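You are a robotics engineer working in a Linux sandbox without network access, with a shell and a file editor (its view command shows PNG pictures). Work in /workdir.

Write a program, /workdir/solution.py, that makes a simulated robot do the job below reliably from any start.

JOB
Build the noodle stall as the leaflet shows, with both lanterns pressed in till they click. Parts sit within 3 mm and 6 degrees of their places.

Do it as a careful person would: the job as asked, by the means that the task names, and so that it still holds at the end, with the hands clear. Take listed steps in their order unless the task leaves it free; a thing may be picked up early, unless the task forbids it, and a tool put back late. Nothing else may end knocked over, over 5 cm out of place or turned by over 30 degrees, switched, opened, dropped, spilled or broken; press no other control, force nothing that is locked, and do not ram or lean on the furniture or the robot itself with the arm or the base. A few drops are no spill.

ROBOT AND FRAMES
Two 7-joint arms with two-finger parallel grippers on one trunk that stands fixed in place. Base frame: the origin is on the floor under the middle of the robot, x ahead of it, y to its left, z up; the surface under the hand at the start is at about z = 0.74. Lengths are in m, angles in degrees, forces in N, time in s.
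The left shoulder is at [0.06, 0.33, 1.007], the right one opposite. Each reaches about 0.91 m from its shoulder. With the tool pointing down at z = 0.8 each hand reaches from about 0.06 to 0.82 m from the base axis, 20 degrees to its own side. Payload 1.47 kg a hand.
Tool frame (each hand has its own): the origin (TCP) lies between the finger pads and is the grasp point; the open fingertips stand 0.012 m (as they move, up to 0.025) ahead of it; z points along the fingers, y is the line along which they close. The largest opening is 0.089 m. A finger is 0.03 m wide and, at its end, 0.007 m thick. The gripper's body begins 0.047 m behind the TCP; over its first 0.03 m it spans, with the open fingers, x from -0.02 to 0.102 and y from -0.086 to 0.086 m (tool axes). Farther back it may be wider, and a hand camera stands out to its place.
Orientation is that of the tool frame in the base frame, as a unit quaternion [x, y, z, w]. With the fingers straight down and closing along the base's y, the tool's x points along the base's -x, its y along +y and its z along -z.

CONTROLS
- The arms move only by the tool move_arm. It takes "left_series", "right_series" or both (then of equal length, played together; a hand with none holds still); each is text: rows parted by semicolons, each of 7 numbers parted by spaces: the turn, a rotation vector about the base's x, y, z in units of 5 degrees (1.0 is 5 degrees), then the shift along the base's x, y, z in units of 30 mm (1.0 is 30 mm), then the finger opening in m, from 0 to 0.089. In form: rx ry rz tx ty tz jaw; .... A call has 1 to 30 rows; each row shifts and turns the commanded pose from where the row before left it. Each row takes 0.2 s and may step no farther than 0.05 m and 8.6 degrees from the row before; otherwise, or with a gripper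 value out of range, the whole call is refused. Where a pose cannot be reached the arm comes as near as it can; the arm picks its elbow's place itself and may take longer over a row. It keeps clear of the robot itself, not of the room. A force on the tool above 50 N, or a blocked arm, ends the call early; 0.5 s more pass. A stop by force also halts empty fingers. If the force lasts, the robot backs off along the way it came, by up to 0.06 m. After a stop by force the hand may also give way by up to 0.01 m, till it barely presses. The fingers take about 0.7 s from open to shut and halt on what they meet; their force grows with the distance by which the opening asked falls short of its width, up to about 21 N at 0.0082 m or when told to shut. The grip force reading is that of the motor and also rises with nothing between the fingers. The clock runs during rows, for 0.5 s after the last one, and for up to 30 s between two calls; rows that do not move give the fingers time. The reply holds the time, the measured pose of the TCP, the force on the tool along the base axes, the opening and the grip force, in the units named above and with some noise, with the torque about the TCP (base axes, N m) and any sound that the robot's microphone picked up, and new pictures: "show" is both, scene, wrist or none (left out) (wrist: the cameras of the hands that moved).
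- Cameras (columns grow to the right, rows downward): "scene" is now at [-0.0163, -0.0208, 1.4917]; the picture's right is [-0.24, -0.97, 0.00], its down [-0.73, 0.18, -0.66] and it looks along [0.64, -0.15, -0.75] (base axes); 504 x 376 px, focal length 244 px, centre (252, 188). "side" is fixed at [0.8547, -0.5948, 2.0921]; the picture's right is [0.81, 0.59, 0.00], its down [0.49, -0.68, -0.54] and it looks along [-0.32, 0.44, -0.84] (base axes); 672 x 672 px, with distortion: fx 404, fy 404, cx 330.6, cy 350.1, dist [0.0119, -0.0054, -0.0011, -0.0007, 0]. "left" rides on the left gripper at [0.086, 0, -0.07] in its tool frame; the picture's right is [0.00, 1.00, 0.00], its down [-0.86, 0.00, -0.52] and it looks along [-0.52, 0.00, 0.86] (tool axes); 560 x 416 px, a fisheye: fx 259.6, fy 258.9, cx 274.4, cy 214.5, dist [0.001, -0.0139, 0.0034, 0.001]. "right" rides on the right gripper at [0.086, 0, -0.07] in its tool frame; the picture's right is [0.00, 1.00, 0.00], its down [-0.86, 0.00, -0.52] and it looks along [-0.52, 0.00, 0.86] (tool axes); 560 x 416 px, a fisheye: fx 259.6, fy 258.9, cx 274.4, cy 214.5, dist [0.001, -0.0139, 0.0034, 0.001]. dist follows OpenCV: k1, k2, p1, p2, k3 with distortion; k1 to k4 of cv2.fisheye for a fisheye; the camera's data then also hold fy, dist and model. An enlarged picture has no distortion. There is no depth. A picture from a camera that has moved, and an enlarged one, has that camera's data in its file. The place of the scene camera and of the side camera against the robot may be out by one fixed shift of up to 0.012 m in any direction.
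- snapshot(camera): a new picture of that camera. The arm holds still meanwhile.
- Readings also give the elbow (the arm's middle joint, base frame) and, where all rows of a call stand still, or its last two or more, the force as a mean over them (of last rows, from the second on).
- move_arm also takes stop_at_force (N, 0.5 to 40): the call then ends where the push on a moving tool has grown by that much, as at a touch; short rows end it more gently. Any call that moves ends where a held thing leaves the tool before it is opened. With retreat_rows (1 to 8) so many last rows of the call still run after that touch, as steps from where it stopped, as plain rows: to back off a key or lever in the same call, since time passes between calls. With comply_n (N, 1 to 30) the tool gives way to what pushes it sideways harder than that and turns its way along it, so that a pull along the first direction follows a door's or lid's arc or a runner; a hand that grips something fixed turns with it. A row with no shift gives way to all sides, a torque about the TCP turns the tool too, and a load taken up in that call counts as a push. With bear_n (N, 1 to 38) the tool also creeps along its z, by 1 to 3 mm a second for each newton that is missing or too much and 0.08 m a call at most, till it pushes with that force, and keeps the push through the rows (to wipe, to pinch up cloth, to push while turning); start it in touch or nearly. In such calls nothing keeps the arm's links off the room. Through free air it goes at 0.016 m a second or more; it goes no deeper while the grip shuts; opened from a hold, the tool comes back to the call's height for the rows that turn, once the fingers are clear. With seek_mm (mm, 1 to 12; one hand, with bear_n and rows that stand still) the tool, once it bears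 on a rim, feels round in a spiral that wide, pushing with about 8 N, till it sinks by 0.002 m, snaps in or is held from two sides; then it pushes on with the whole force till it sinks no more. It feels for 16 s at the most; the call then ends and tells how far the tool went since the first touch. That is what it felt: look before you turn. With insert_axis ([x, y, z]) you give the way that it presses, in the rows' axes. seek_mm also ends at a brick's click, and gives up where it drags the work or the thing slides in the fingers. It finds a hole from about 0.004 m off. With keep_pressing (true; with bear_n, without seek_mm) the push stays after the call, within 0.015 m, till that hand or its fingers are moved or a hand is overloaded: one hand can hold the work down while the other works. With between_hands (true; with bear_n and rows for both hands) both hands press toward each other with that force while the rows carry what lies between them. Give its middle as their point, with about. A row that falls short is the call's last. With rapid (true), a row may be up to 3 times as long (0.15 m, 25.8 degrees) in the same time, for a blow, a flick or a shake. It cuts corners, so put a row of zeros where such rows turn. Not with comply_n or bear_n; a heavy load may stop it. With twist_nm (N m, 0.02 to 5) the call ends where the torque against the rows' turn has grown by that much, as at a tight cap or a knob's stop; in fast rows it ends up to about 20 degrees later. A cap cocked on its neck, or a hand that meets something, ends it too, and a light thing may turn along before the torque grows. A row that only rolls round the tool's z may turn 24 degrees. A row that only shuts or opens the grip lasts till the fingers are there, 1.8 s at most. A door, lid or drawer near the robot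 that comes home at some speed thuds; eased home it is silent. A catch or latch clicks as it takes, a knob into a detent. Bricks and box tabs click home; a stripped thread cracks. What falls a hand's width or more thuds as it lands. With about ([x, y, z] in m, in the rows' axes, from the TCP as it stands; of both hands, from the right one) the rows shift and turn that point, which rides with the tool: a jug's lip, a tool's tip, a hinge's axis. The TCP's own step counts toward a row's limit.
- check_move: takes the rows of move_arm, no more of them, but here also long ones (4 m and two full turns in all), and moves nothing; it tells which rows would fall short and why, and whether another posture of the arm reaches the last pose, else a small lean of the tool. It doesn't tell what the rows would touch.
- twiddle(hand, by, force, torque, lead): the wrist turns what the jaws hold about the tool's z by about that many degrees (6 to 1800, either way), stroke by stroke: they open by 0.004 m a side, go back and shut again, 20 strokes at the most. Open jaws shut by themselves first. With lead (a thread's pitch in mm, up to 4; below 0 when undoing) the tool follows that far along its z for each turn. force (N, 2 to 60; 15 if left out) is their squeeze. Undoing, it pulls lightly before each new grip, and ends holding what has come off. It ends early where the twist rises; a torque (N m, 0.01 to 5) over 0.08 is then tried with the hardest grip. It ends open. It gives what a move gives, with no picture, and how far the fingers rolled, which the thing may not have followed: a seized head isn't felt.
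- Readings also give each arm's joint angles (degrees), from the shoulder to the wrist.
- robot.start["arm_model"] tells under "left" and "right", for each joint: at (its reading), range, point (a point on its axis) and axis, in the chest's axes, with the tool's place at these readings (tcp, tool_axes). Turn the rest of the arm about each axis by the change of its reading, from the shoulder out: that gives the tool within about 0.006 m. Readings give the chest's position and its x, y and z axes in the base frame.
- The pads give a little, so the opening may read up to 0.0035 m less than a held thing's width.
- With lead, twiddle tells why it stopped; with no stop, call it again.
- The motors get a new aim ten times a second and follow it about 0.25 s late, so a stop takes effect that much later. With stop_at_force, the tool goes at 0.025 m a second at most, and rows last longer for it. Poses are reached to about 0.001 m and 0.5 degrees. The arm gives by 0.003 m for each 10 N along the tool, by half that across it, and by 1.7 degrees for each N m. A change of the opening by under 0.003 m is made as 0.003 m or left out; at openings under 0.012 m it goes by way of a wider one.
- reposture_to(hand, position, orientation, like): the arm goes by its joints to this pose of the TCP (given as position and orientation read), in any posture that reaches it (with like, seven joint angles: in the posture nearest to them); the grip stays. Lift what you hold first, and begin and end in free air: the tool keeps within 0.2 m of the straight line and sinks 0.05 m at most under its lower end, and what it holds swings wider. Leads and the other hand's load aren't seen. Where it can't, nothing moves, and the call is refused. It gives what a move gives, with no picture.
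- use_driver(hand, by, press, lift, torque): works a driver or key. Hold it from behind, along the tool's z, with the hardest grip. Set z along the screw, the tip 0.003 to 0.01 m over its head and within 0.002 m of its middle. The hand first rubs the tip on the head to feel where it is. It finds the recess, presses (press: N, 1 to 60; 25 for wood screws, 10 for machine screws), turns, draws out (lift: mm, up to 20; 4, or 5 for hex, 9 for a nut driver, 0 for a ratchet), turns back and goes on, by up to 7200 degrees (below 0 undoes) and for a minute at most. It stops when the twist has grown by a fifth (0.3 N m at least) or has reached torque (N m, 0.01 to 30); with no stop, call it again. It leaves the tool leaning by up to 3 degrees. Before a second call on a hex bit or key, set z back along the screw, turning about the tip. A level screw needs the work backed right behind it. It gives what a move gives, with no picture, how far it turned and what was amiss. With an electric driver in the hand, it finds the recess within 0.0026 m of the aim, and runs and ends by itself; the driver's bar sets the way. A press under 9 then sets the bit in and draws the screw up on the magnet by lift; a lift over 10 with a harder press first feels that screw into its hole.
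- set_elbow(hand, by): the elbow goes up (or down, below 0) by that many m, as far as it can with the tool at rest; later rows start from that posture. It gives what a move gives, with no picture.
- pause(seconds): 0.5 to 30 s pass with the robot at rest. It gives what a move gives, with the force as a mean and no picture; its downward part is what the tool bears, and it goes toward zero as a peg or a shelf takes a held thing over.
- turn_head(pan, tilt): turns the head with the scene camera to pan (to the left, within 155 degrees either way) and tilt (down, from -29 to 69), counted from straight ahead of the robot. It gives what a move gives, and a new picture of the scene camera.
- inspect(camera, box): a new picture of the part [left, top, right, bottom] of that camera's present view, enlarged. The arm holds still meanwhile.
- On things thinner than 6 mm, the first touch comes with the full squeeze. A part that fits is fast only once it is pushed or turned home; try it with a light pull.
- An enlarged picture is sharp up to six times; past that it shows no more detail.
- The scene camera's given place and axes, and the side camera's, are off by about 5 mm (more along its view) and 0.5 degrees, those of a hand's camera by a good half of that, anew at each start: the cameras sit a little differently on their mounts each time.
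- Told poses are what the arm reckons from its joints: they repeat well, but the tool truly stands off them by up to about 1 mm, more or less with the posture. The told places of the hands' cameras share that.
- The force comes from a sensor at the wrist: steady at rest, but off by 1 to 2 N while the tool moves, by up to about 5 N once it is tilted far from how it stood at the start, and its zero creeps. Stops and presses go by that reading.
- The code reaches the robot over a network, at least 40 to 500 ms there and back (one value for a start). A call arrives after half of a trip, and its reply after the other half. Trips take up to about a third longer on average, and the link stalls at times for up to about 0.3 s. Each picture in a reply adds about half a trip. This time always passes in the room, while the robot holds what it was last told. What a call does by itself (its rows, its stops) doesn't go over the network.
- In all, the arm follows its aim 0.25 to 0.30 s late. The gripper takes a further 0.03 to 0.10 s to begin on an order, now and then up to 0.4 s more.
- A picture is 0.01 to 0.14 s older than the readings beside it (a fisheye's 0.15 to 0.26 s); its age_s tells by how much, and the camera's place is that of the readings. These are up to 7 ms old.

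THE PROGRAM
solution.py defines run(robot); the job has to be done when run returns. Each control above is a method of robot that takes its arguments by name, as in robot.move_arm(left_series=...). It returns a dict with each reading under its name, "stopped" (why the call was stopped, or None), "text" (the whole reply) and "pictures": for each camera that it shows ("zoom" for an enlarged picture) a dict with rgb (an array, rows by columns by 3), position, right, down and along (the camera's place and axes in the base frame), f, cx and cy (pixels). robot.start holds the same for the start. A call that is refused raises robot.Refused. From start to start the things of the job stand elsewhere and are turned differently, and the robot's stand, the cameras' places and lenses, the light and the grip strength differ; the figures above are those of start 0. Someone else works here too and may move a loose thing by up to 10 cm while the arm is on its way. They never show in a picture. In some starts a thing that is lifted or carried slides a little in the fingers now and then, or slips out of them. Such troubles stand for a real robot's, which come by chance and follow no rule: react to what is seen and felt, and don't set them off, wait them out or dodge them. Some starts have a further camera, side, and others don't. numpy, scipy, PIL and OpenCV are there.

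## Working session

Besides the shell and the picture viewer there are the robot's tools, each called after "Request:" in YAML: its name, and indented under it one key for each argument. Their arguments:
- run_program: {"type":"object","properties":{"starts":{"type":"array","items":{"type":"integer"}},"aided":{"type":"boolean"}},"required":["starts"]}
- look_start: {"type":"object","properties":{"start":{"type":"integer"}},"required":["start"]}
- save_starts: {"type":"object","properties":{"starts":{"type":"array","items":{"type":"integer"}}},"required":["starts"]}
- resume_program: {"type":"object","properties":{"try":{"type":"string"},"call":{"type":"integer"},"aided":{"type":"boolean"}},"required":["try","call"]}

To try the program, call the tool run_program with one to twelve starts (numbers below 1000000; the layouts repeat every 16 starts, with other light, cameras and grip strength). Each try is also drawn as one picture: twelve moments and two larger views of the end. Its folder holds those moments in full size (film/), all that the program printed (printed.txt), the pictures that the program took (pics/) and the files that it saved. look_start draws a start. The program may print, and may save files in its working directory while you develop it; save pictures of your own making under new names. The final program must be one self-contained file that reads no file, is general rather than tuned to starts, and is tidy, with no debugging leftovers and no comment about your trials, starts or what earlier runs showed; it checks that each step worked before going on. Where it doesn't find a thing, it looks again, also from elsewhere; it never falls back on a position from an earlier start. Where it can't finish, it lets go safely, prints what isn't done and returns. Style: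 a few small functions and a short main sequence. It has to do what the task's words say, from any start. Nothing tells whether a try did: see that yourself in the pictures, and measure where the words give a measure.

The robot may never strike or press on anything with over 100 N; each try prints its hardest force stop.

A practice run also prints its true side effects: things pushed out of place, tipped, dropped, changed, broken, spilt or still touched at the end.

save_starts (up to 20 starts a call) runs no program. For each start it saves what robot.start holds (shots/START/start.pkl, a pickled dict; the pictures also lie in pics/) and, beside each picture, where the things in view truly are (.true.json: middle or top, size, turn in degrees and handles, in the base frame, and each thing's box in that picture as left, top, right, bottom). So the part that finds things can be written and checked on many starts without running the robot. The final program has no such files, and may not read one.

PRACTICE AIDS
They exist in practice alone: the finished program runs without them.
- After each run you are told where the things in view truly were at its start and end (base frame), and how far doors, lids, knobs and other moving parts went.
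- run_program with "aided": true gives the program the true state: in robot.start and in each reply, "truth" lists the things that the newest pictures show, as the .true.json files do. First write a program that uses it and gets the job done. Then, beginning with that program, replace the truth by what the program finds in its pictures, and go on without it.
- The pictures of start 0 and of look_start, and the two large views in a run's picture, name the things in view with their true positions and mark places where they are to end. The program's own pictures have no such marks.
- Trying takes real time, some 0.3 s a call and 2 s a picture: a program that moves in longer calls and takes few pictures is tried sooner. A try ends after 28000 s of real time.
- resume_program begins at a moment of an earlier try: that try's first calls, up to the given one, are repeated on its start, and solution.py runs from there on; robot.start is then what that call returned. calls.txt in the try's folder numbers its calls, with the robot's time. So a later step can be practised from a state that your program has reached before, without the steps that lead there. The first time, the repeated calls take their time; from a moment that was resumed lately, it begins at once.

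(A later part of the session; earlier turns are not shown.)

```bash
cd /workdir; cat src/e_plan.py
```

```text
# ---------------------------------------------------------------- planning

JAWS = pose(turn=180 * unit(X + Y))
GAP = 5


class Ground:
    """A height map of things, in cells of 1 mm, widened by several margins."""
    CORNER, SIZE, MARGINS = np.array([-200, -900]), np.array([1400, 1700]), (2, 5, 9, 16, 55)

    def __init__(self, things, level):
        heights = np.full(self.SIZE, level, np.float32)
        for thing in things:
            for solid in thing.shape.solids:
                corners = carry(thing.T, solid.corners)[:, :2] - self.CORNER
                low, high = (np.clip(v, 0, self.SIZE).astype(int) for v in (corners.min(0), corners.max(0) + 2))
                x, y = (axis + corner for axis, corner in zip(np.ogrid[low[0]:high[0], low[1]:high[1]], self.CORNER))
                top, bottom = np.full(high - low, np.inf), np.full(high - low, -np.inf)
                for a, b, c, d in solid.planes @ inv(thing.T):
                    if c > 1e-4:
                        top = np.minimum(top, (a * x + b * y + d) / -c)
                    else:
                        bottom = np.maximum(bottom, (a * x + b * y + d) / max(-c, 1e-4))
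                patch = heights[low[0]:high[0], low[1]:high[1]]
                np.maximum(patch, top, out=patch, where=top >= bottom)
        self.level, self.maps = level, {}
        for before, margin in zip((0,) + self.MARGINS, self.MARGINS):
            form = cv2.MORPH_ELLIPSE if margin < 20 else cv2.MORPH_RECT
            heights = cv2.dilate(heights, cv2.getStructuringElement(form, (2 * (margin - before) + 1,) * 2))
            self.maps[margin] = heights

    def overlap(self, points, margin):
        """How far each set of points must rise to clear everything within that margin sideways."""
        i, j = np.moveaxis((points[..., :2] - self.CORNER + 0.5).clip(0, self.SIZE - 1).astype(int), -1, 0)
        return (self.maps[margin][i, j] - points[..., 2]).max(-1)

    def has_room(self, shape, T):
        return np.mean(self.overlap(carry(T, shape.skin)[:, None], 2) > 5) < 0.15

    def lay(self, shape, T):
        """The pose in which something laid down like this comes to rest, tilted by what lies under it."""
        middle = carry(T, shape.skin.mean(0))
        tilts = np.multiply.outer(range(0, 40, 3), carry(spins(range(0, 360, 15)), X)).reshape(-1, 3)
        poses = pose(middle, tilts) @ pose(-middle) @ T
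        lifts = self.overlap(carry(poses, shape.outline), 2)
        return raised(poses[lifts.argmin()], lifts.min())

    def arm_overlap(self, arm, poses):
        wrist, elbow = arm.posture(poses)[2:]
        return self.overlap(np.stack([wrist + share * (elbow - wrist) for share in (0, 0.2, 0.4)], -2), 55) + 60

    def crowding(self, arm, poses, hand):
        """A cost for how near the hand comes to things at these poses (inf: it touches)."""
        points = carry(poses, hand.shape.outline)
        costs = [np.where(self.overlap(points, margin) > -gap, cost, 0)
                 for margin, gap, cost in ((2, 1.5, np.inf), (5, 2, 3), (9, 4, 1))]
        return sum(costs) + np.where(self.arm_overlap(arm, poses) > 0, np.inf, 0)

    def rise(self, arm, poses, points):
        """How far these poses must rise for the hand and its load to pass freely."""
        return np.maximum(self.overlap(carry(poses, points), 16) + 14, self.arm_overlap(arm, poses))


def sweep(start, end, whole_turns, bulge, power):
    """Tool poses from start to end, turning about the vertical by so many whole turns more.

    The higher the power, the more upright the tool is on the way.
    """
    leans = [swing(-Z, T[:3, 2]) for T in (start, end)]
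    begin, finish = (pose(turn=-lean) @ pose(turn=rotvec(T)) for lean, T in zip(leans, (start, end)))
    yaw, shift = rotvec(finish @ inv(begin))[2] + 360 * whole_turns, (end - start)[:3, 3]
    tilting = norm(leans[1] - leans[0]) if power == 1 else power * norm(leans, axis=1).max()
    t = np.linspace(0, 1, int(max((norm(shift) + 3 * norm(bulge)) / 24, (abs(yaw) + tilting) / 7)) + 2)[:, None]
    at = start[:3, 3] + t * shift + np.sin(np.pi * t) * bulge
    return pose(at, (1 - t) ** power * leans[0] + t ** power * leans[1]) @ spins(t[:, 0] * yaw) @ begin


def route(arm, end, ground, points, onward=()):
    """The lowest free way for the hand to that pose: straight up, across, and straight down.

    The arm must be able to go on from there through the onward poses. None if there is no such way.
    """
    options = []
    for bulge, power, whole_turns in product((0 * X, -70 * X, 70 * X, 90 * Y, -90 * Y), (1, 4), (0, 1, -1)):
        path = sweep(arm.aim, end, whole_turns, bulge, power)
        roll = np.unwrap(arm.posture(path)[1], period=360)
        roll += 360 * np.round((arm.roll - roll[0]) / 360)
        over_loose = ground.level + 68 - carry(path, points)[..., 2].min(1)
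        needed = path[:, 2, 3] + np.maximum(ground.rise(arm, path, points), over_loose).clip(0)
        apart = np.abs(np.subtract.outer(*[np.arange(len(path))] * 2))
        path[:, 2, 3] = (needed - 15 * (apart - 1).clip(0)).max(1)
        strain = arm.posture(path)[0].clip(0, 4).max() + (np.abs(roll[len(path) // 5:]).max() - 165).clip(0) / 10
        options.append((norm(bulge) + len(path) / 2 + np.ptp(np.r_[path[:, 2, 3], end[2, 3]]) + 20 * strain, path))
    for _, path in sorted(options, key=first)[:16]:
        if arm.reaches([*path[:-1:len(path) // 22 + 1], path[-1], end, *onward]):
            return steps_to(arm.aim, path[0], 20) + list(path) + steps_to(path[-1], end, 20)
    return None


Grip = namedtuple("Grip", "pose width opening cost")


def grip_on(kind, frame, bite, gap, cost):
    """The grip that closes along the frame's x axis, comes along its -z and passes its origin by the bite."""
    points = carry(inv(frame), kind.shape.outline)
    between = points[(np.abs(points[:, 1]) < 15) & (points[:, 2] > -bite) & (points[:, 2] < 25)]
    width = int(round(np.ptp(between[:, 0]))) if len(between) else 0
    if not 3 < width < WIDEST_JAW - 2:
        return None
    T = frame @ pose((between[:, 0].max() - width / 2) * X) @ JAWS @ pose((bite - fingertip(width)) * Z)
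    grip = Grip(T, width, min(max(width + 2 * gap, 16), WIDEST_JAW), cost)
    hand = open_hand(grip).shape
    return None if kind.shape.contains(carry(T, hand.outline)) or hand.contains(carry(inv(T), kind.shape.outline)) else grip


def open_hand(grip):
    return gripper(grip.width + 1, grip.opening)


@lru_cache(None)
def proper_grips(kind):
    """The grips by which such a part can be put in, in the part's frame."""
    pitches = range(-180, 180, 10) if kind.round else range(-40, 41, 10)
    grips = []
    for shift, pitch, flip, bite, aside in product(kind.shifts, pitches, (0, 180), kind.bites, kind.asides):
        frame = pose(kind.hub + shift * Y, pitch * X) @ spins(flip) @ pose(aside * Y)
        end_on = max(0, 1 - angle(carry(frame, (0, 86, 70 + fingertip(kind.width) - bite)) - kind.hub, Z) / 40)
        cost = abs(shift) / 25 + abs(aside) / 14 + 2 * (1 - bite / kind.bites[0]) + 2 * end_on
        grips.append(grip_on(kind, frame, bite, GAP, cost))
    return [grip for grip in grips if grip]


@lru_cache(None)
def makeshift_grips(kind):
    """More grips, which are good enough to move such a part aside or hand it over."""
    grips = []
    for (y, z, across), pitch, flip in product([(0, kind.hub[2], X), *kind.holds], range(-180, 180, 15), (0, 180)):
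        for bite, skew in product((8, 4, 2), (0, -25, 25)) if kind.round else product((8, 4, 2, 0, -1.5), [0]):
            frame = pose((0, y, z), swing(X, across)) @ pose(turn=pitch * X) @ spins(flip + skew)
            grips.append(grip_on(kind, frame, bite, 3, 1 + 6 / max(bite, 1.5) + abs(skew) / 10))
    return proper_grips(kind) + [grip for grip in grips if grip]


class Station:
    """A place where a part is taken or put down, with the tool's poses there for each grip.

    failures are the arms and tool poses that did not work here before.
    """

    def __init__(self, kind, T, grips, ground, failures=()):
        lying = kind.round and abs(T[2, 2]) < 0.9
        level = spins(np.degrees(np.arctan2(-T[2, 0], T[2, 1])) if lying else 0)
        self.kind, self.grips, self.ground, self.failures, self.known = kind, grips, ground, failures, {}
        self.tools = T @ level @ kind.turns @ np.array([grip.pose for grip in grips])[:, None]

    def awkward(self, arm):
        """For each grip and each of the part's turns, what speaks against it for this arm."""
        if arm not in self.known:
            lean, cant = angle(self.tools[..., :3, 2], -Z), np.abs(self.tools[..., 2, 1])
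            doubt = sum(1.5 + 3 * (dot(self.tools[..., :3, :3], tool[:3, :3]).sum(-1) > 2.8)
                        for other, tool in self.failures if other is arm)
            cost = np.where((lean > 62) | (cant > 0.3) & self.kind.round, np.inf, lean / 40 + (lean / 45) ** 2 + 10 * cant + doubt)
            tools = self.tools[np.isfinite(cost)]
            cost[np.isfinite(cost)] += arm.strain(tools) + arm.strain(raised(tools, 60 + self.kind.sink))
            self.known[arm] = cost
        return self.known[arm]

    def choices(self, arm, grip):
        """The tool poses with this grip that the arm can take, and their whole costs."""
        if (arm, grip) not in self.known:
            cost = self.awkward(arm)[grip]
            tools = self.tools[grip][np.isfinite(cost)]
            cost = cost[np.isfinite(cost)] + self.ground.crowding(arm, tools, open_hand(self.grips[grip]))
            self.known[arm, grip] = tools[np.isfinite(cost)], cost[np.isfinite(cost)]
        return self.known[arm, grip]

    def options(self, arm):
        """For each grip that the arm can take here: its cost, the grip and the tool pose."""
        choices = [(grip, *self.choices(arm, i)) for i, grip in enumerate(self.grips)]
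        return [(grip.cost + costs.min(), grip, tools[costs.argmin()]) for grip, tools, costs in choices if len(tools)]


# An arm takes a part from here to there, or drags it if there is no grip. relay is the other arm's transfer from there.
Transfer = namedtuple("Transfer", "cost arm grip here there final relay", defaults=(np.inf, *[None] * 4, True, None))


def plan_transfer(start, end, arms):
    """The best arm, and its poses here and there, to take a part from one station to another in one grip."""
    best, costs = Transfer(), np.array([grip.cost for grip in start.grips])
    for rank, arm in enumerate(arms):
        least = rank + costs + start.awkward(arm).min(1) + end.awkward(arm).min(1)
        for grip in np.argsort(least):
            if least[grip] >= best.cost:
                break
            here, cost_here = start.choices(arm, grip)
            there, cost_there = end.choices(arm, grip) if len(here) else ((), ())
            if len(there):
                rolls = arm.posture(here)[1][:, None], arm.posture(there)[1]
                turning = np.abs(rolls[0] - rolls[1]) / 300 + np.abs(rolls[0] - arm.roll) / 600
                total = rank + costs[grip] + cost_here[:, None] + cost_there + turning
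                i, j = np.unravel_index(np.argmin(total), total.shape)
                if total[i, j] < best.cost:
                    best = Transfer(total[i, j], arm, start.grips[grip], here[i], there[j])
    return best


def free_places(part, base, ground):
    """Pairs of poses on the mat to let the part go in and for it to rest in, near and well clear ones first."""
    places = np.array(list(product(range(-210, 61, 30), range(-390, 391, 30), [MAT_TOP], range(0, 360, 30))))
    pairs = base @ pose(places[:, :3], places[:, 3:] * Z)[:, None, None] @ np.array(part.kind.stages)
    pairs = np.random.default_rng(0).permutation(pairs.reshape(-1, 2, 4, 4))[:2500]
    x, y, _ = np.moveaxis(carry(inv(base) @ pairs[:, 1], part.shape.corners), -1, 0)
    on_mat = ((x > -230) & (x < 80) & (np.abs(y) < 410)).all(1)
    pairs = pairs[on_mat & (ground.overlap(carry(pairs[:, 1], part.shape.outline), 16) < 1)]
    crowding = ground.overlap(carry(pairs[:, 1], part.shape.corners), 55).clip(10)
    return pairs[np.argsort(crowding + norm(pairs[:, 1, :3, 3] - part.hub, axis=1) / 10)]


def plan_direct(part, goal, arms, ground):
    """The transfer that takes the part to the goal in one grip."""
    end = Station(part.kind, goal, proper_grips(part.kind), ground, part.failed_puts)
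    return plan_transfer(Station(part.kind, part.T, end.grips, ground, part.failed_takes), end, arms)


def plan_detour(part, goal, arms, base, ground):
    """The transfer to a place on the mat from which the part can be taken to the goal."""
    kind, best = part.kind, Transfer()
    start = Station(kind, part.T, makeshift_grips(kind), ground, part.failed_takes)
    end = Station(kind, goal, proper_grips(kind), ground, part.failed_puts)
    if plan_transfer(start, start, arms).arm:
        for tried, (T, rest) in enumerate(free_places(part, base, ground)[:150]):
            if tried > 20 and best.cost < 40:
                break
            cost = 2 + min(plan_transfer(Station(kind, rest, end.grips, ground), end, arms).cost, 40)
            if cost < best.cost:
                move = plan_transfer(start, Station(kind, raised(T, 3), start.grips, ground), arms)
                best = min(best, move._replace(cost=cost + move.cost, final=False), key=first)
    return best


def hands_apart(one, other):
    """Whether each of two hands can come to its grip on a part, and leave, while the other is there."""
    backs = pose(np.outer((0, -25, -50), Z))
    return not any(open_hand(a).shape.contains(carry(inv(a.pose) @ b.pose @ backs, open_hand(b).shape.outline), 6)
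                   for a, b in ((one, other), (other, one)))


def plan_handover(part, goal, arms, ground):
    """The transfer that holds the part out in the air, for the other hand to take it to the goal."""
    kind, best = part.kind, Transfer()
    start = Station(kind, part.T, makeshift_grips(kind), ground, part.failed_takes)
    end = Station(kind, goal, proper_grips(kind), ground, part.failed_puts)
    meetings = pose((400, 0, ground.level + 310), Rotation.random(3000, 0).as_rotvec(degrees=True)) @ pose(-kind.hub)

    def effort(arm, grip):
        tools = meetings @ grip.pose
        return arm.strain(tools) + (angle(tools[:, :3, 2], (100, -arm.shoulder[1], -300)) / 30) ** 2

    for giver, taker in (arms, arms[::-1]):
        pairs = [(20 + a[0] + b[0], *a[1:], *b[1:]) for a, b in product(start.options(giver), end.options(taker))]
        for cost, edgewise, here, proper, there in sorted(pairs, key=first)[:400]:
            edgewise = edgewise._replace(pose=inv(part.T) @ here)
            if cost + 1 < best.cost and hands_apart(edgewise, proper):
                costs = cost + effort(giver, edgewise) + effort(taker, proper)
                T = meetings[costs.argmin()]
                relay = Transfer(0, taker, proper, T @ proper.pose, there)
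                best = min(best, Transfer(costs.min(), giver, edgewise, here, T @ edgewise.pose, False, relay), key=first)
    return best


def plan_drag(part, arms, ground, floor):
    """The stroke with shut fingers on top of the part that gets it best clear of other things."""
    points, best = carry(part.T, part.shape.outline), Transfer()
    top = points[points[:, 2] > points[:, 2].max() - 1].mean(0)
    shifts = np.multiply.outer((20, 35, 50), carry(spins(range(0, 360, 15)), X)).reshape(-1, 3)
    touching = [(ground.overlap((points + share * shifts[:, None])[:, :, None], margin) > 2).mean(1)
                for share, margin in [*product((0.2, 0.4, 0.6, 0.8, 1), (2, 5)), (1, 9), (1, 16)]]
    tools = pose(top + (fingertip(0) + 1) * Z) @ spins(range(0, 360, 15)) @ DOWN
    for arm, (cost, shift) in product(arms, zip(30 * sum(touching) + norm(shifts, axis=1) / 50, shifts)):
        if np.isfinite(floor((top + 2 * shift)[None])):
            costs = cost + sum(arm.strain(T) + ground.crowding(arm, T, gripper(0, 0)) for T in (tools, pose(shift) @ tools))
            T = tools[costs.argmin()]
            best = min(best, Transfer(costs.min(), arm, None, T, pose(shift) @ T, False), key=first)
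    return best


def plan_look(point, arms, ground, things, distance, slant, roll, aside):
    """The arm and the tool pose to see the point from about that distance and slant, at about that roll."""
    leans = [0 * X] + [lean * carry(spins(way), X) for lean in (12, 25, 40) for way in range(0, 360, 30)]
    turns = (pose(turn=leans)[:, None] @ spins(range(0, 360, 15)) @ DOWN).reshape(-1, 4, 4)
    hand, options = gripper(LOOKING_JAW, LOOKING_JAW).shape.outline, []
    for (rank, arm), stretch in product(enumerate(arms), (1, 1.3, 1.7)):
        cameras = turns @ arm.mount
        sight = unit(cameras[:, :3, :3] @ (aside, -0.14, 1))
        poses = pose(point - stretch * distance * sight - cameras[:, :3, 3]) @ turns
        wanted = arm.roll if roll is None else roll
        costs = (2 * rank + 5 * (stretch - 1) + arm.strain(poses) + angle(turns[:, :3, 2], -Z) / 40
                 + np.abs(angle(sight, -Z) - slant) / 15 + np.abs(arm.posture(poses)[1] - wanted) / 60)
        options += [(cost, arm, T) for cost, T in zip(costs, poses) if cost < np.inf]
    for screens, (_, arm, T) in product((things, []), sorted(options, key=first)[:1500]):
        if ground.rise(arm, T, hand) < 0 and not hidden(point[None], (T @ arm.mount)[:3, 3], screens)[0]:
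            return arm, T
    raise Trouble("no free place to look from")
```

```bash
cd /workdir; cat src/f_bench.py
```

```text
# ---------------------------------------------------------------- the bench

SHOULDER = Kind("shoulder", Shape(lathe(WHITE, (85, -400), (85, 70))), WHITE, downs=())
TABLE_HEIGHT = 740
SPOTS = [(-180, -170, 20), (-180, -420, 20), (80, -420, 20), (80, -170, 20),
         (40, 100, 20), (20, 320, 20), (-180, 320, 20), (-180, 70, 20)]

# How far a pose may be off, in shifts and turns: of a part that fell, one just spotted, one seen from afar, one that
# stands in a known place, and (along the tool's axes) one that is held and one that slid in the fingers.
TUMBLED, SPOTTED = (7, 7, 7, 10, 10, 7), (3, 3, 3, 4, 4, 5)
RESTING, STEADY = (4, 4, 1.5, 2, 2, 5), (1, 1, 0.7, 0.7, 0.7, 1)
HELD, SLID = (2, 0.7, 2, 1.5, 3, 1.5), np.array((7, 0.7, 7, 1.5, 10, 1.5))


class Bench:
    """What the robot knows of its bench, and its means of looking and moving there."""

    def __init__(self, robot):
        self.head, self.arms, self.busy = Head(robot), [Arm(robot, "right"), Arm(robot, "left")], None
        self.base, self.leaflet, self.parts = Thing(BASE), Thing(LEAFLET), [Thing(kind) for kind, _ in PACKED]

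    def things(self, *without):
        """Everything whose place is known, but for these."""
        fixed = [Thing(SHOULDER, pose(arm.shoulder)) for arm in self.arms] + [Thing(BENCH, self.base.T)]
        fixed += [arm.hand() for arm in self.arms if arm.load and arm.load not in without]
        return [t for t in fixed + [self.base, self.leaflet] + self.parts if t.T is not None and t not in without]

    def ground(self, *without):
        return Ground(self.things(*without), self.base.T[2, 3] + TABLE_TOP)

    def floor(self, points, level=None):
        """The height of the table, mat or base under these points (NaN off the table); the mat's for None."""
        if level:
            return level if points is None else np.where(norm(points[:, :2], axis=1) < 1000, level, np.nan)
        if points is None:
            return self.base.T[2, 3] + MAT_TOP
        x, y, _ = carry(inv(self.base.T), points[:, :2] @ np.eye(2, 3)).T
        zones = [(abs(x + 20) < 85) & (abs(y) < 100), (abs(x + 75.5) < 163.5) & (abs(y) < 418),
                 (abs(x - 50) < 335) & (abs(y) < 620) & ((x < 110) | (y > -360))]
        heights = self.base.T[2, 3] + np.select(zones, (0, MAT_TOP, TABLE_TOP), np.nan)
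        if self.leaflet.T is not None:
            x, y, _ = carry(inv(self.leaflet.T), points[:, :2] @ np.eye(2, 3) + self.leaflet.T[2, 3] * Z).T
            heights[(x > 0) & (abs(y) < 210)] = np.nan
        return heights

    def headroom(self, arm, T, least):
        """How far over that pose the hand, and what it holds, is in free air."""
        return max(least, self.ground(arm.load).rise(arm, T, arm.outline()))

    def travel(self, arm, T, onward=()):
        """Take the hand, and what it holds, to that pose. The other arm is put out of the way first."""
        if self.busy not in (arm, None):
            self.park(self.busy)
        self.busy = arm
        self.arms.sort(key=lambda other: other is not arm)
        if not self.steer(arm, T, onward):
            self.park(arm)
            self.busy = arm
            if not self.steer(arm, T, onward):
                raise Trouble(f"there is no free way for the {arm.side} arm")

    def steer(self, arm, T, onward=()):
        arm.lift_elbow()
        path = route(arm, T, self.ground(arm.load), arm.outline(), onward)
        if path and not arm.follow(path):
            raise Trouble(f"the {arm.side} arm did not get through")
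        arm.lift_elbow()
        return bool(path)

    def parking(self, arm):
        """A pose out of the other arm's way, from which the hand's camera sees the base."""
        aside = np.clip(arm.shoulder[1], max(-250, self.base.T[1, 3] - 460 - arm.shoulder[1]), 250)
        at = arm.shoulder + (np.sqrt(310 ** 2 - aside ** 2), aside, 220)
        x, y, _ = self.base.hub - at
        return pose(at, np.degrees(np.arctan2(y, x)) * Z) @ pose(turn=-20 * Y) @ DOWN @ pose(200 * Z)

    def park(self, arm):
        arm.jaw = arm.jaw if arm.load else WIDEST_JAW
        if not self.steer(arm, self.parking(arm)):
            arm.move(raised(arm.aim, max(0, self.base.T[2, 3] + 380 - arm.T[2, 3])))
            arm.untwist()
            if not self.steer(arm, self.parking(arm)):
                raise Trouble(f"the {arm.side} arm cannot get out of the way")
        if arm.twisted():
            arm.untwist()
        self.busy = None

    def look_at(self, point, radius, distance=250, slant=22, roll=None, aside=0, arms=None, past=()):
        """Bring a hand camera before the point and picture what lies round it."""
        arm, T = plan_look(point, arms or self.arms, self.ground(), self.things(*past), distance, slant, roll, aside)
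        arm.jaw = LOOKING_JAW
        self.travel(arm, T)
        return arm.look(point + circle(radius, 0))

    def find(self, part, views):
        """Search the pictures for a part whose place is not known. Returns whether it was found."""
        kind, others, ground, fell = part.kind, self.things(part), self.ground(part), part.origin is not None
        colours, best = [view.colours(others) for view in views], (1.0, None)
        poses = guesses(kind, kind.rests + kind.leans * (fell and len(views) > 1), views, colours, self.floor)
        trials = [(T, SPOTTED) for T in (part.T, part.origin, *poses) if T is not None and ground.has_room(part.shape, T)][:10]
        if fell:
            trials += [(T if ground.has_room(part.shape, T) else ground.lay(part.shape, T), TUMBLED) for T in poses[:12]]
        for part.T, spread in trials:
            support = fit(part, views, others, spread)
            support = support if spread is SPOTTED else fit(part, views, others, SPOTTED) - 0.05
            if support > 0.55 and np.isfinite(self.floor(carry(part.T, part.shape.skin))).mean() > 0.7:
                best = max(best, (support + colour_fill(part.shape, part.T[None], views, colours)[0], part.T), key=first)
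        part.T, part.lost = best[1], False
        if part.T is not None and kind is ROOF:
            part.T = max(part.T @ spins((0, 180)), key=lambda T: ribbing(T, views))
        return part.T is not None

    def search(self, part):
        """Look for a part that is not where it was thought to be: there first, then all over the bench."""
        spots = carry(self.base.T, SPOTS)
        if part.T is not None:
            last = np.r_[part.hub[:2], spots[0, 2]]
            spots = np.r_[[last, last], spots[np.argsort(norm(spots - last, axis=1))]]
        views, before = [], part.T
        for spot, (slant, roll) in [*zip(spots, cycle([(0, None), (35, None)])), *zip(spots, cycle([(35, -90), (35, 90)]))]:
            part.T = before
            views.append(self.look_at(spot, 170, 260, slant, roll))
            if self.find(part, views[-3:]):
                return
        raise DeadEnd(f"the {part.kind.name} is not to be seen")

    def watch(self, arm, points):
        """Pictures of these points on the stall from this arm, the other arm and the head, all tied to the base."""
        whole, result = np.r_[carry(self.base.T, PLATE.corners), points], []
        for eye in (*sorted(self.arms, key=lambda other: other is not arm), self.head):
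            views = [eye.look(whole)] + ([eye.look(points)] if eye is arm else [])
            for view in views:
                view.screens = [arm.hand()]
            seen = Thing(BASE, self.base.T)
            if fit(seen, views, self.things(self.base), (2, 2, 1.5, 0.1, 0.1, 0.3)) > 0.55:
                change = self.base.T @ inv(seen.T)
                eye.correct(change)
                for view in views:
                    view.T = change @ view.T
            elif eye is not arm:
                continue
            result += views
        return result

    def find_base(self):
        """Find the base with the head camera. If need be, turn the head and take the hands from before it."""
        for pan in (0, -30, 30, 0):
            for T in self.base_guesses(self.head.look())[:4]:
                self.base.T = self.spot_base(self.head.look(carry(T, circle(220, 0))))
                if self.base.T is not None:
                    return
            self.head.turn(pan)
            for arm in self.arms:
                arm.follow(steps_to(arm.aim, pose(arm.shoulder + (320, 0, 60), rotvec(arm.aim)), 20))
        raise Trouble("the base is not to be seen")

    def base_guesses(self, view):
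        return guesses(BASE_ON_MAT, BASE_ON_MAT.rests, [view], [view.colours([])],
                       lambda points: self.floor(points, TABLE_HEIGHT))

    def spot_base(self, view):
        return best_fit(BASE, self.base_guesses(view), [view], (8, 8, 5, 0, 0, 4), 0.6)

    def find_leaflet(self):
        """Clear the arms from before the head camera and find the leaflet, which stands behind the base."""
        for arm in self.arms:
            _, y, z = carry(inv(self.base.T), arm.T[:3, 3])
            arm.move(pose((0, max(0, -450 - y), max(0, 300 - z))) @ arm.aim)
        for arm in self.arms[::-1]:
            self.park(arm)
        view = self.head.look(carry(self.base.T, box(WHITE, 400, 600, -30, 280, 100).corners))
        fit(self.base, [view], [], (4, 4, 4, 0, 0, 2))
        poses = [self.base.T @ pose((x, y, TABLE_TOP), yaw * Z)
                 for x, y, yaw in product((120, 180), (-50, 0, 50, 100), (-4, 4, 12))]
        self.leaflet.T = best_fit(LEAFLET, poses, [view], (25, 20, 2, 0, 1, 5), 0.5)

    def calibrate(self, arm, leading):
        """Find how the hand's camera sits on its mount, and the base's pose, from several sides."""
        looks = [(30, -125, 0.5), (20, -60, -0.5), (25, 0, 0.5), (48, 60, 0), (30, 125, -0.5)][::1 if arm.roll < 0 else -1]
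        views, before = [], self.base.T
        for slant, roll, aside in looks:
            view = self.look_at(carry(self.base.T, -20 * X), 135, 240, slant, roll, aside, [arm], [self.base])
            seen = self.spot_base(view)
            if seen is not None:
                self.base.T = seen if leading else self.base.T
                views.append(view)
        if len(views) < 2:
            raise Trouble(f"the {arm.side} hand's camera does not show the base")
        told, seen = views[0].T, Thing(BASE, self.base.T)
        for _ in range(2):
            fit(seen, views, [], (4, 4, 4, 0.05, 0.05, 1), camera_spread=(3, 3, 3, 0.3, 0.3, 0.3))
        arm.correction = inv(told) @ views[0].T
        if leading:
            change, self.base.T = seen.T @ inv(before), seen.T
            self.head.correct(change)
            if self.leaflet.T is not None:
                self.leaflet.T = change @ self.leaflet.T
        arm.correct(self.base.T @ inv(seen.T))

    def survey(self):
        """Look over the whole bench for the parts."""
        views = [self.look_at(spot, 200, 300) for spot in carry(self.base.T, SPOTS)]
        for part, (_, rack) in zip(self.parts, PACKED):
            part.T = rack and self.base.T @ pose(rack)
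        for part in self.parts:
            if part.T is None:
                self.find(part, views)
```

```bash
cd /workdir; cat src/g_job.py
```

```text
# ---------------------------------------------------------------- the job

def choose(bench, kind, goal):
    """The best next transfer toward getting a part of that kind to the goal, and the part that it moves."""
    loose = [part for part in bench.parts if part.goal is None]
    spare = [part for part in loose if part.kind is kind]
    for part in loose:
        if part.T is None or part.lost:
            bench.search(part)
    options = [(plan_direct(part, goal, bench.arms, bench.ground(part)), part) for part in spare]
    if all(move.cost > 12 for move, _ in options):
        options += [(plan_detour(part, goal, bench.arms, bench.base.T, bench.ground(part)), part) for part in spare]
    if all(move.cost > 35 for move, _ in options) and not kind.round:
        options += [(plan_handover(part, goal, bench.arms, bench.ground(part)), part) for part in spare]
    move, part = min(options, key=lambda option: option[0].cost)
    if move.arm:
        return move, part
    for other in blockers(bench, part, loose):
        place = bench.base.T @ next(place for sort, place in STEPS if sort is other.kind)
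        move = plan_detour(other, place, bench.arms, bench.base.T, bench.ground(other))
        if move.arm:
            return move, other
    move = plan_drag(part, bench.arms, bench.ground(part), bench.floor)
    if move.arm:
        return move, part
    raise DeadEnd(f"there is no way to grip the {kind.name}")


def can_grip(bench, part, without):
    """Whether a hand could take hold of the part if these things were not there."""
    start = Station(part.kind, part.T, makeshift_grips(part.kind), bench.ground(part, *without))
    return bool(plan_transfer(start, start, bench.arms).arm)


def blockers(bench, part, loose):
    """The loose parts that keep the hands from this one, nearest first."""
    near = sorted(loose, key=lambda other: norm(other.corners - part.hub, axis=1).min())[:7]
    near = [other for other in near if other is not part]
    if not can_grip(bench, part, near):
        return []
    for other in near[::-1]:
        rest = [each for each in near if each is not other]
        near = rest if can_grip(bench, part, rest) else near
    return near


def approach(bench, kind, goal):
    """Bring the open hand over the part to take next and make sure of it. Returns the part and its transfer."""
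    for again in range(6):
        move, part = choose(bench, kind, goal)
        arm, before, least = move.arm, part.T, 0.48 if again or part.kind.round else 0.78
        if arm.twisted():
            bench.park(arm)
        arm.jaw = LOOKING_JAW
        part.failed_takes.append((arm, move.here))
        bench.travel(arm, raised(move.here, bench.headroom(arm, move.here, 45)), [move.here])
        view = arm.look(part.corners)
        if measure(part, [view], bench.things(part), (STEADY, RESTING)) < least:
            part.T, part.lost = before, True
        elif part.kind.twin and part.origin is not None and upside_down(part, view, bench.things(part)):
            part.T = part.overturned()
        elif max(map(norm, part.error(before))) < 6:
            return part, move._replace(here=part.T @ inv(before) @ move.here)
        part.failed_takes.pop()
    raise Trouble(f"the {kind.name} does not stay in its place")


def take(part, move):
    """Grip the part as planned, and lift it. For one that lies flat, the fingertips first feel for the floor."""
    arm, here, flat = move.arm, move.here, not part.kind.round and abs(part.T[2, 0]) > 0.9
    if flat and abs(here[2, 1]) < 0.05:
        here = pose(here[:3, 3], swing(here[:3, 1], here[:3, 1] * (1, 1, 0))) @ pose(turn=rotvec(here))
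    way, gap = (here[:3, 2], 25) if abs(here[2, 1]) > 0.3 else (-Z, 15)
    entry, arm.jaw = pose(-gap * way) @ here, move.grip.opening
    arm.settle(raised(entry, max(arm.T[2, 3] - entry[2, 3], 5)), 0.6)

    def left():
        return dot((here - arm.T)[:3, 3], way)

    if arm.lower(arm.aim[2, 3] - entry[2, 3], 6, 5) or arm.lower(left() + 7 * flat, 5, 2, way):
        if left() > 2.5:
            raise Trouble(f"the fingers met something on the way to the {part.kind.name}")
        arm.move(pose(-max(1.5, fingertip(move.grip.width) - fingertip(arm.jaw) + 0.5) * way) @ arm.aim)
    clasp(part, move._replace(here=here))
    part.origin = part.T
    part.failed_takes.clear()
    arm.move(raised(arm.aim, 25), 4)


def clasp(part, move):
    """Shut the hand, which has come to its pose round the part, and see that it has hold of it."""
    arm, width, offset = move.arm, move.grip.width, inv(move.arm.T) @ move.here
    if abs(offset[1, 3]) > 2.5:
        raise Trouble(f"the hand does not get to the {part.kind.name}")
    arm.grip(0)
    if not (max(width - 3.5, 2.5) if move.final else 2.5) < arm.width < width + 2:
        part.lost = True
        raise Trouble(f"the fingers missed the {part.kind.name}")
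    arm.load, arm.span = part, arm.width
    arm.hold = pose(offset[:3, 3] * (1, 0, 1), rotvec(offset) * Y) @ inv(move.here) @ part.T


def drag(part, move):
    """Set the shut fingers lightly on the part, and draw it along."""
    arm, part.lost = move.arm, True
    arm.grip(0)
    arm.settle(raised(move.here, 10), 0.6)
    if arm.lower(15, 3, 1):
        shift = (move.there - move.here)[:3, 3] * (1, 1, 0) - Z
        arm.lower(norm(shift), 10, 3, unit(shift))
    arm.move(raised(arm.aim, 30), 6)


def hand_over(bench, move):
    """Hold the part out, and let the other hand take it."""
    giver, taker, grip, part = move.arm, move.relay.arm, move.relay.grip, move.arm.load
    bench.travel(giver, move.there)
    taker.jaw, ground = LOOKING_JAW, bench.ground()
    waits = part.T @ grip.pose @ pose(np.outer(range(-60, -200, -20), Z))
    if not bench.steer(taker, waits[np.argmax(ground.rise(taker, waits, taker.outline()) < 0)], [move.relay.here]):
        raise Trouble(f"the {taker.side} hand cannot come to the other")
    try:
        taker.move(waits[0])
        measure(part, [giver.look(part.corners)], [taker.hand()], (HELD, SLID), giver.T)
        giver.hold = inv(giver.T) @ part.T
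        if measure(part, [taker.look(part.corners)], [giver.hand()], [(4, 4, 4, 1.5, 1.5, 1.5)]) < 0.4:
            raise Trouble(f"the {part.kind.name} is not to be seen in the hand")
        T, taker.jaw = part.T @ grip.pose, grip.opening + 6
        taker.settle(T @ pose(-30 * Z), 0.6)
        if taker.lower(30, 4, 3, T[:3, 2]):
            raise Trouble(f"the fingers met something on the way to the {part.kind.name}")
        clasp(part, move.relay._replace(here=T))
        giver.load, part.origin = None, pose((*carry(part.origin, part.kind.hub)[:2], bench.floor(None)), rotvec(move.relay.there @ taker.hold))
    finally:
        holder, free = (taker, giver) if taker.load else (giver, taker)
        free.grip(min(free.width + 2 * GAP, WIDEST_JAW))
        free.move(free.aim @ pose(-90 * Z), 8)
        bench.park(free)
        bench.busy = holder


def adapt(bench, kind, seat, views):
    """The seat, moved along with the parts that bear it as the pictures show them."""
    bearers = [part for part in bench.parts if part.kind is kind.bearer and part.goal is not None and part.kind.bearer]
    meant, found = [], []
    for part in bearers:
        seen = Thing(part.kind, part.T)
        if fit(seen, views, bench.things(part), STEADY) > 0.6 and seen.sits(part.goal):
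            part.T = seen.T
        marks = part.kind.hub + np.outer(PAIR, 50 * Y)
        meant.append(carry(part.aligned(part.goal), marks))
        found.append(carry(part.T, marks))
    if not bearers:
        return seat
    meant, found = np.concatenate(meant), np.concatenate(found)
    a, b = ((points - points.mean(0))[:, :2] @ (1, 1j) for points in (meant, found))
    return pose(found.mean(0), np.angle(np.vdot(a, b), deg=True) * Z) @ pose(-meant.mean(0)) @ seat


def sight(bench, arm, seat):
    """Measure how the part lies in the hand and where its seat is. Returns that seat."""
    part = arm.load
    views = bench.watch(arm, np.r_[part.corners, carry(seat, part.shape.corners)])
    if measure(part, views, bench.things(part), (HELD, SLID, SLID * (2, 1, 2, 1, 2, 1)), arm.T) < 0.4:
        raise Trouble(f"the {part.kind.name} is not to be seen in the hand")
    arm.hold = inv(arm.T) @ part.T
    return adapt(bench, part.kind, seat, views)


def push_home(arm, T, feel):
    """From just over the seat, take the tool down to this pose. Returns whether the part went in."""
    kind = arm.load.kind

    def height():
        return arm.T[2, 3] - T[2, 3]

    arm.settle(raised(T, kind.sink + 5))
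    arm.lower(kind.sink + 9, 6, 1)
    for radius in (2, 3):
        if kind.bearer is POST and height() > 1.5:
            arm.wiggle(radius)
            arm.lower(height() + 4, 6, 1)
    if height() > (3 if kind is LANTERN else 1.5):
        arm.press(7)
    if feel and kind.bearer is not POST and height() > kind.sink - 2.5:
        arm.seek(3 if kind.bearer is None else 5, 6)
    if kind is LANTERN:
        return height() < 4 and (arm.press(25) or arm.press(32) or height() < 0.8)
    return height() < 2.5


def insert(bench, arm, seat):
    """Put the held part into its seat."""
    part, kind, sink = arm.load, arm.load.kind, arm.load.kind.sink
    T = seat @ inv(arm.hold)
    bench.travel(arm, raised(T, bench.headroom(arm, T, sink + 15)), [T])
    for attempt in range(6):
        T = sight(bench, arm, seat) @ inv(arm.hold)
        height = arm.aim[2, 3] - T[2, 3]
        if height > sink + 25:
            arm.move(raised(T, height))
            if arm.lower(height - sink - 15, 6, 5):
                raise Trouble(f"the {part.kind.name} met something over its place")
            T = sight(bench, arm, seat) @ inv(arm.hold)
        if push_home(arm, T, attempt % 2 or not kind.bearer) and (kind is LANTERN or part.sits(sight(bench, arm, seat))):
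            return
        arm.move(raised(arm.aim, T[2, 3] + sink + 8 - arm.T[2, 3]), 3)
    raise Trouble(f"the {part.kind.name} does not go in")


def let_go(bench, arm):
    """Open the hand and take it up clear of the part."""
    arm.load = None
    arm.grip(min(max(arm.span + 2 * GAP, 16), WIDEST_JAW))
    arm.move(raised(arm.aim, 20), 4)
    arm.move(raised(arm.aim, bench.headroom(arm, arm.aim, 20)))
    arm.grip(LOOKING_JAW)


def set_down(bench, arm, T):
    """Put the held part down on the mat, with the tool in about this pose."""
    bench.travel(arm, raised(T, bench.headroom(arm, T, 20)), [T])
    arm.settle(arm.aim, 0.8)
    arm.lower(arm.T[2, 3] - T[2, 3] - 4, 6, 5) or arm.lower(12, 4, 1)
    arm.load.lost = True
    let_go(bench, arm)


def back_off(bench):
    """After a mishap: take the working hand straight up, and put what it holds back where it came from."""
    arm = bench.busy
    if arm:
        arm.aim = arm.T
        if not arm.load:
            arm.grip(max(arm.width + 6, 16) if arm.jaw == 0 else arm.jaw)
        arm.follow(steps_to(arm.aim, raised(arm.aim, bench.headroom(arm, arm.aim, 30)), 6))
        if arm.load:
            with suppress(Trouble):
                set_down(bench, arm, raised(arm.load.origin, 3) @ inv(arm.hold))


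def advance(bench, kind, goal):
    """Make one move toward getting a part of that kind to the goal. Returns whether one sits there now."""
    part, move = approach(bench, kind, goal)
    if not move.grip:
        drag(part, move)
        return False
    take(part, move)
    if move.relay:
        hand_over(bench, move)
        move = move.relay
    arm = move.arm
    if not move.final:
        set_down(bench, arm, move.there)
        return False
    part.failed_puts.append((arm, move.there))
    insert(bench, arm, Thing(kind, move.there @ arm.hold).aligned(goal))
    let_go(bench, arm)
    part.lost = fit(part, bench.watch(arm, part.corners), bench.things(part), STEADY) < 0.5
    if kind is LANTERN or not part.lost and part.sits(goal):
        part.T, part.goal, part.lost = part.T if kind.bearer else part.aligned(goal), goal, False
    return part.goal is goal


def build_in(bench, kind, goal):
    for _ in range(12):
        try:
            if advance(bench, kind, goal):
                return
        except Trouble as trouble:
            print(f"Trying again: {trouble}.")
            back_off(bench)
    raise DeadEnd(f"the {kind.name} could not be put in")


def prepare(bench):
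    bench.find_base()
    bench.find_leaflet()
    for rank, arm in enumerate(sorted(bench.arms, key=lambda arm: norm(arm.shoulder - bench.base.hub))):
        bench.calibrate(arm, rank == 0)
    bench.survey()


def unfinished(bench):
    """The leaflet's steps that are still to do."""
    steps = [(kind, goal if bench.base.T is None else bench.base.T @ goal) for kind, goal in STEPS]
    return [(kind, goal) for kind, goal in steps
            if not any(part.kind is kind and np.array_equal(part.goal, goal) for part in bench.parts)]


def build(bench):
    for kind, goal in unfinished(bench):
        build_in(bench, kind, goal)


def withdraw(bench):
    """Lay down what is still held, and take the working hand away from the stall."""
    with suppress(Trouble):
        back_off(bench)
    with suppress(Trouble):
        if bench.busy:
            bench.park(bench.busy)


def run(robot):
    bench = Bench(robot)
    try:
        prepare(bench)
        build(bench)
    except (Trouble, DeadEnd) as reason:
        print(f"Stopping: {reason}.")
    withdraw(bench)
    missing = [kind.name for kind, _ in unfinished(bench)]
    print(f"Not put in: {', '.join(missing)}." if missing else "The stall is built.")
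```

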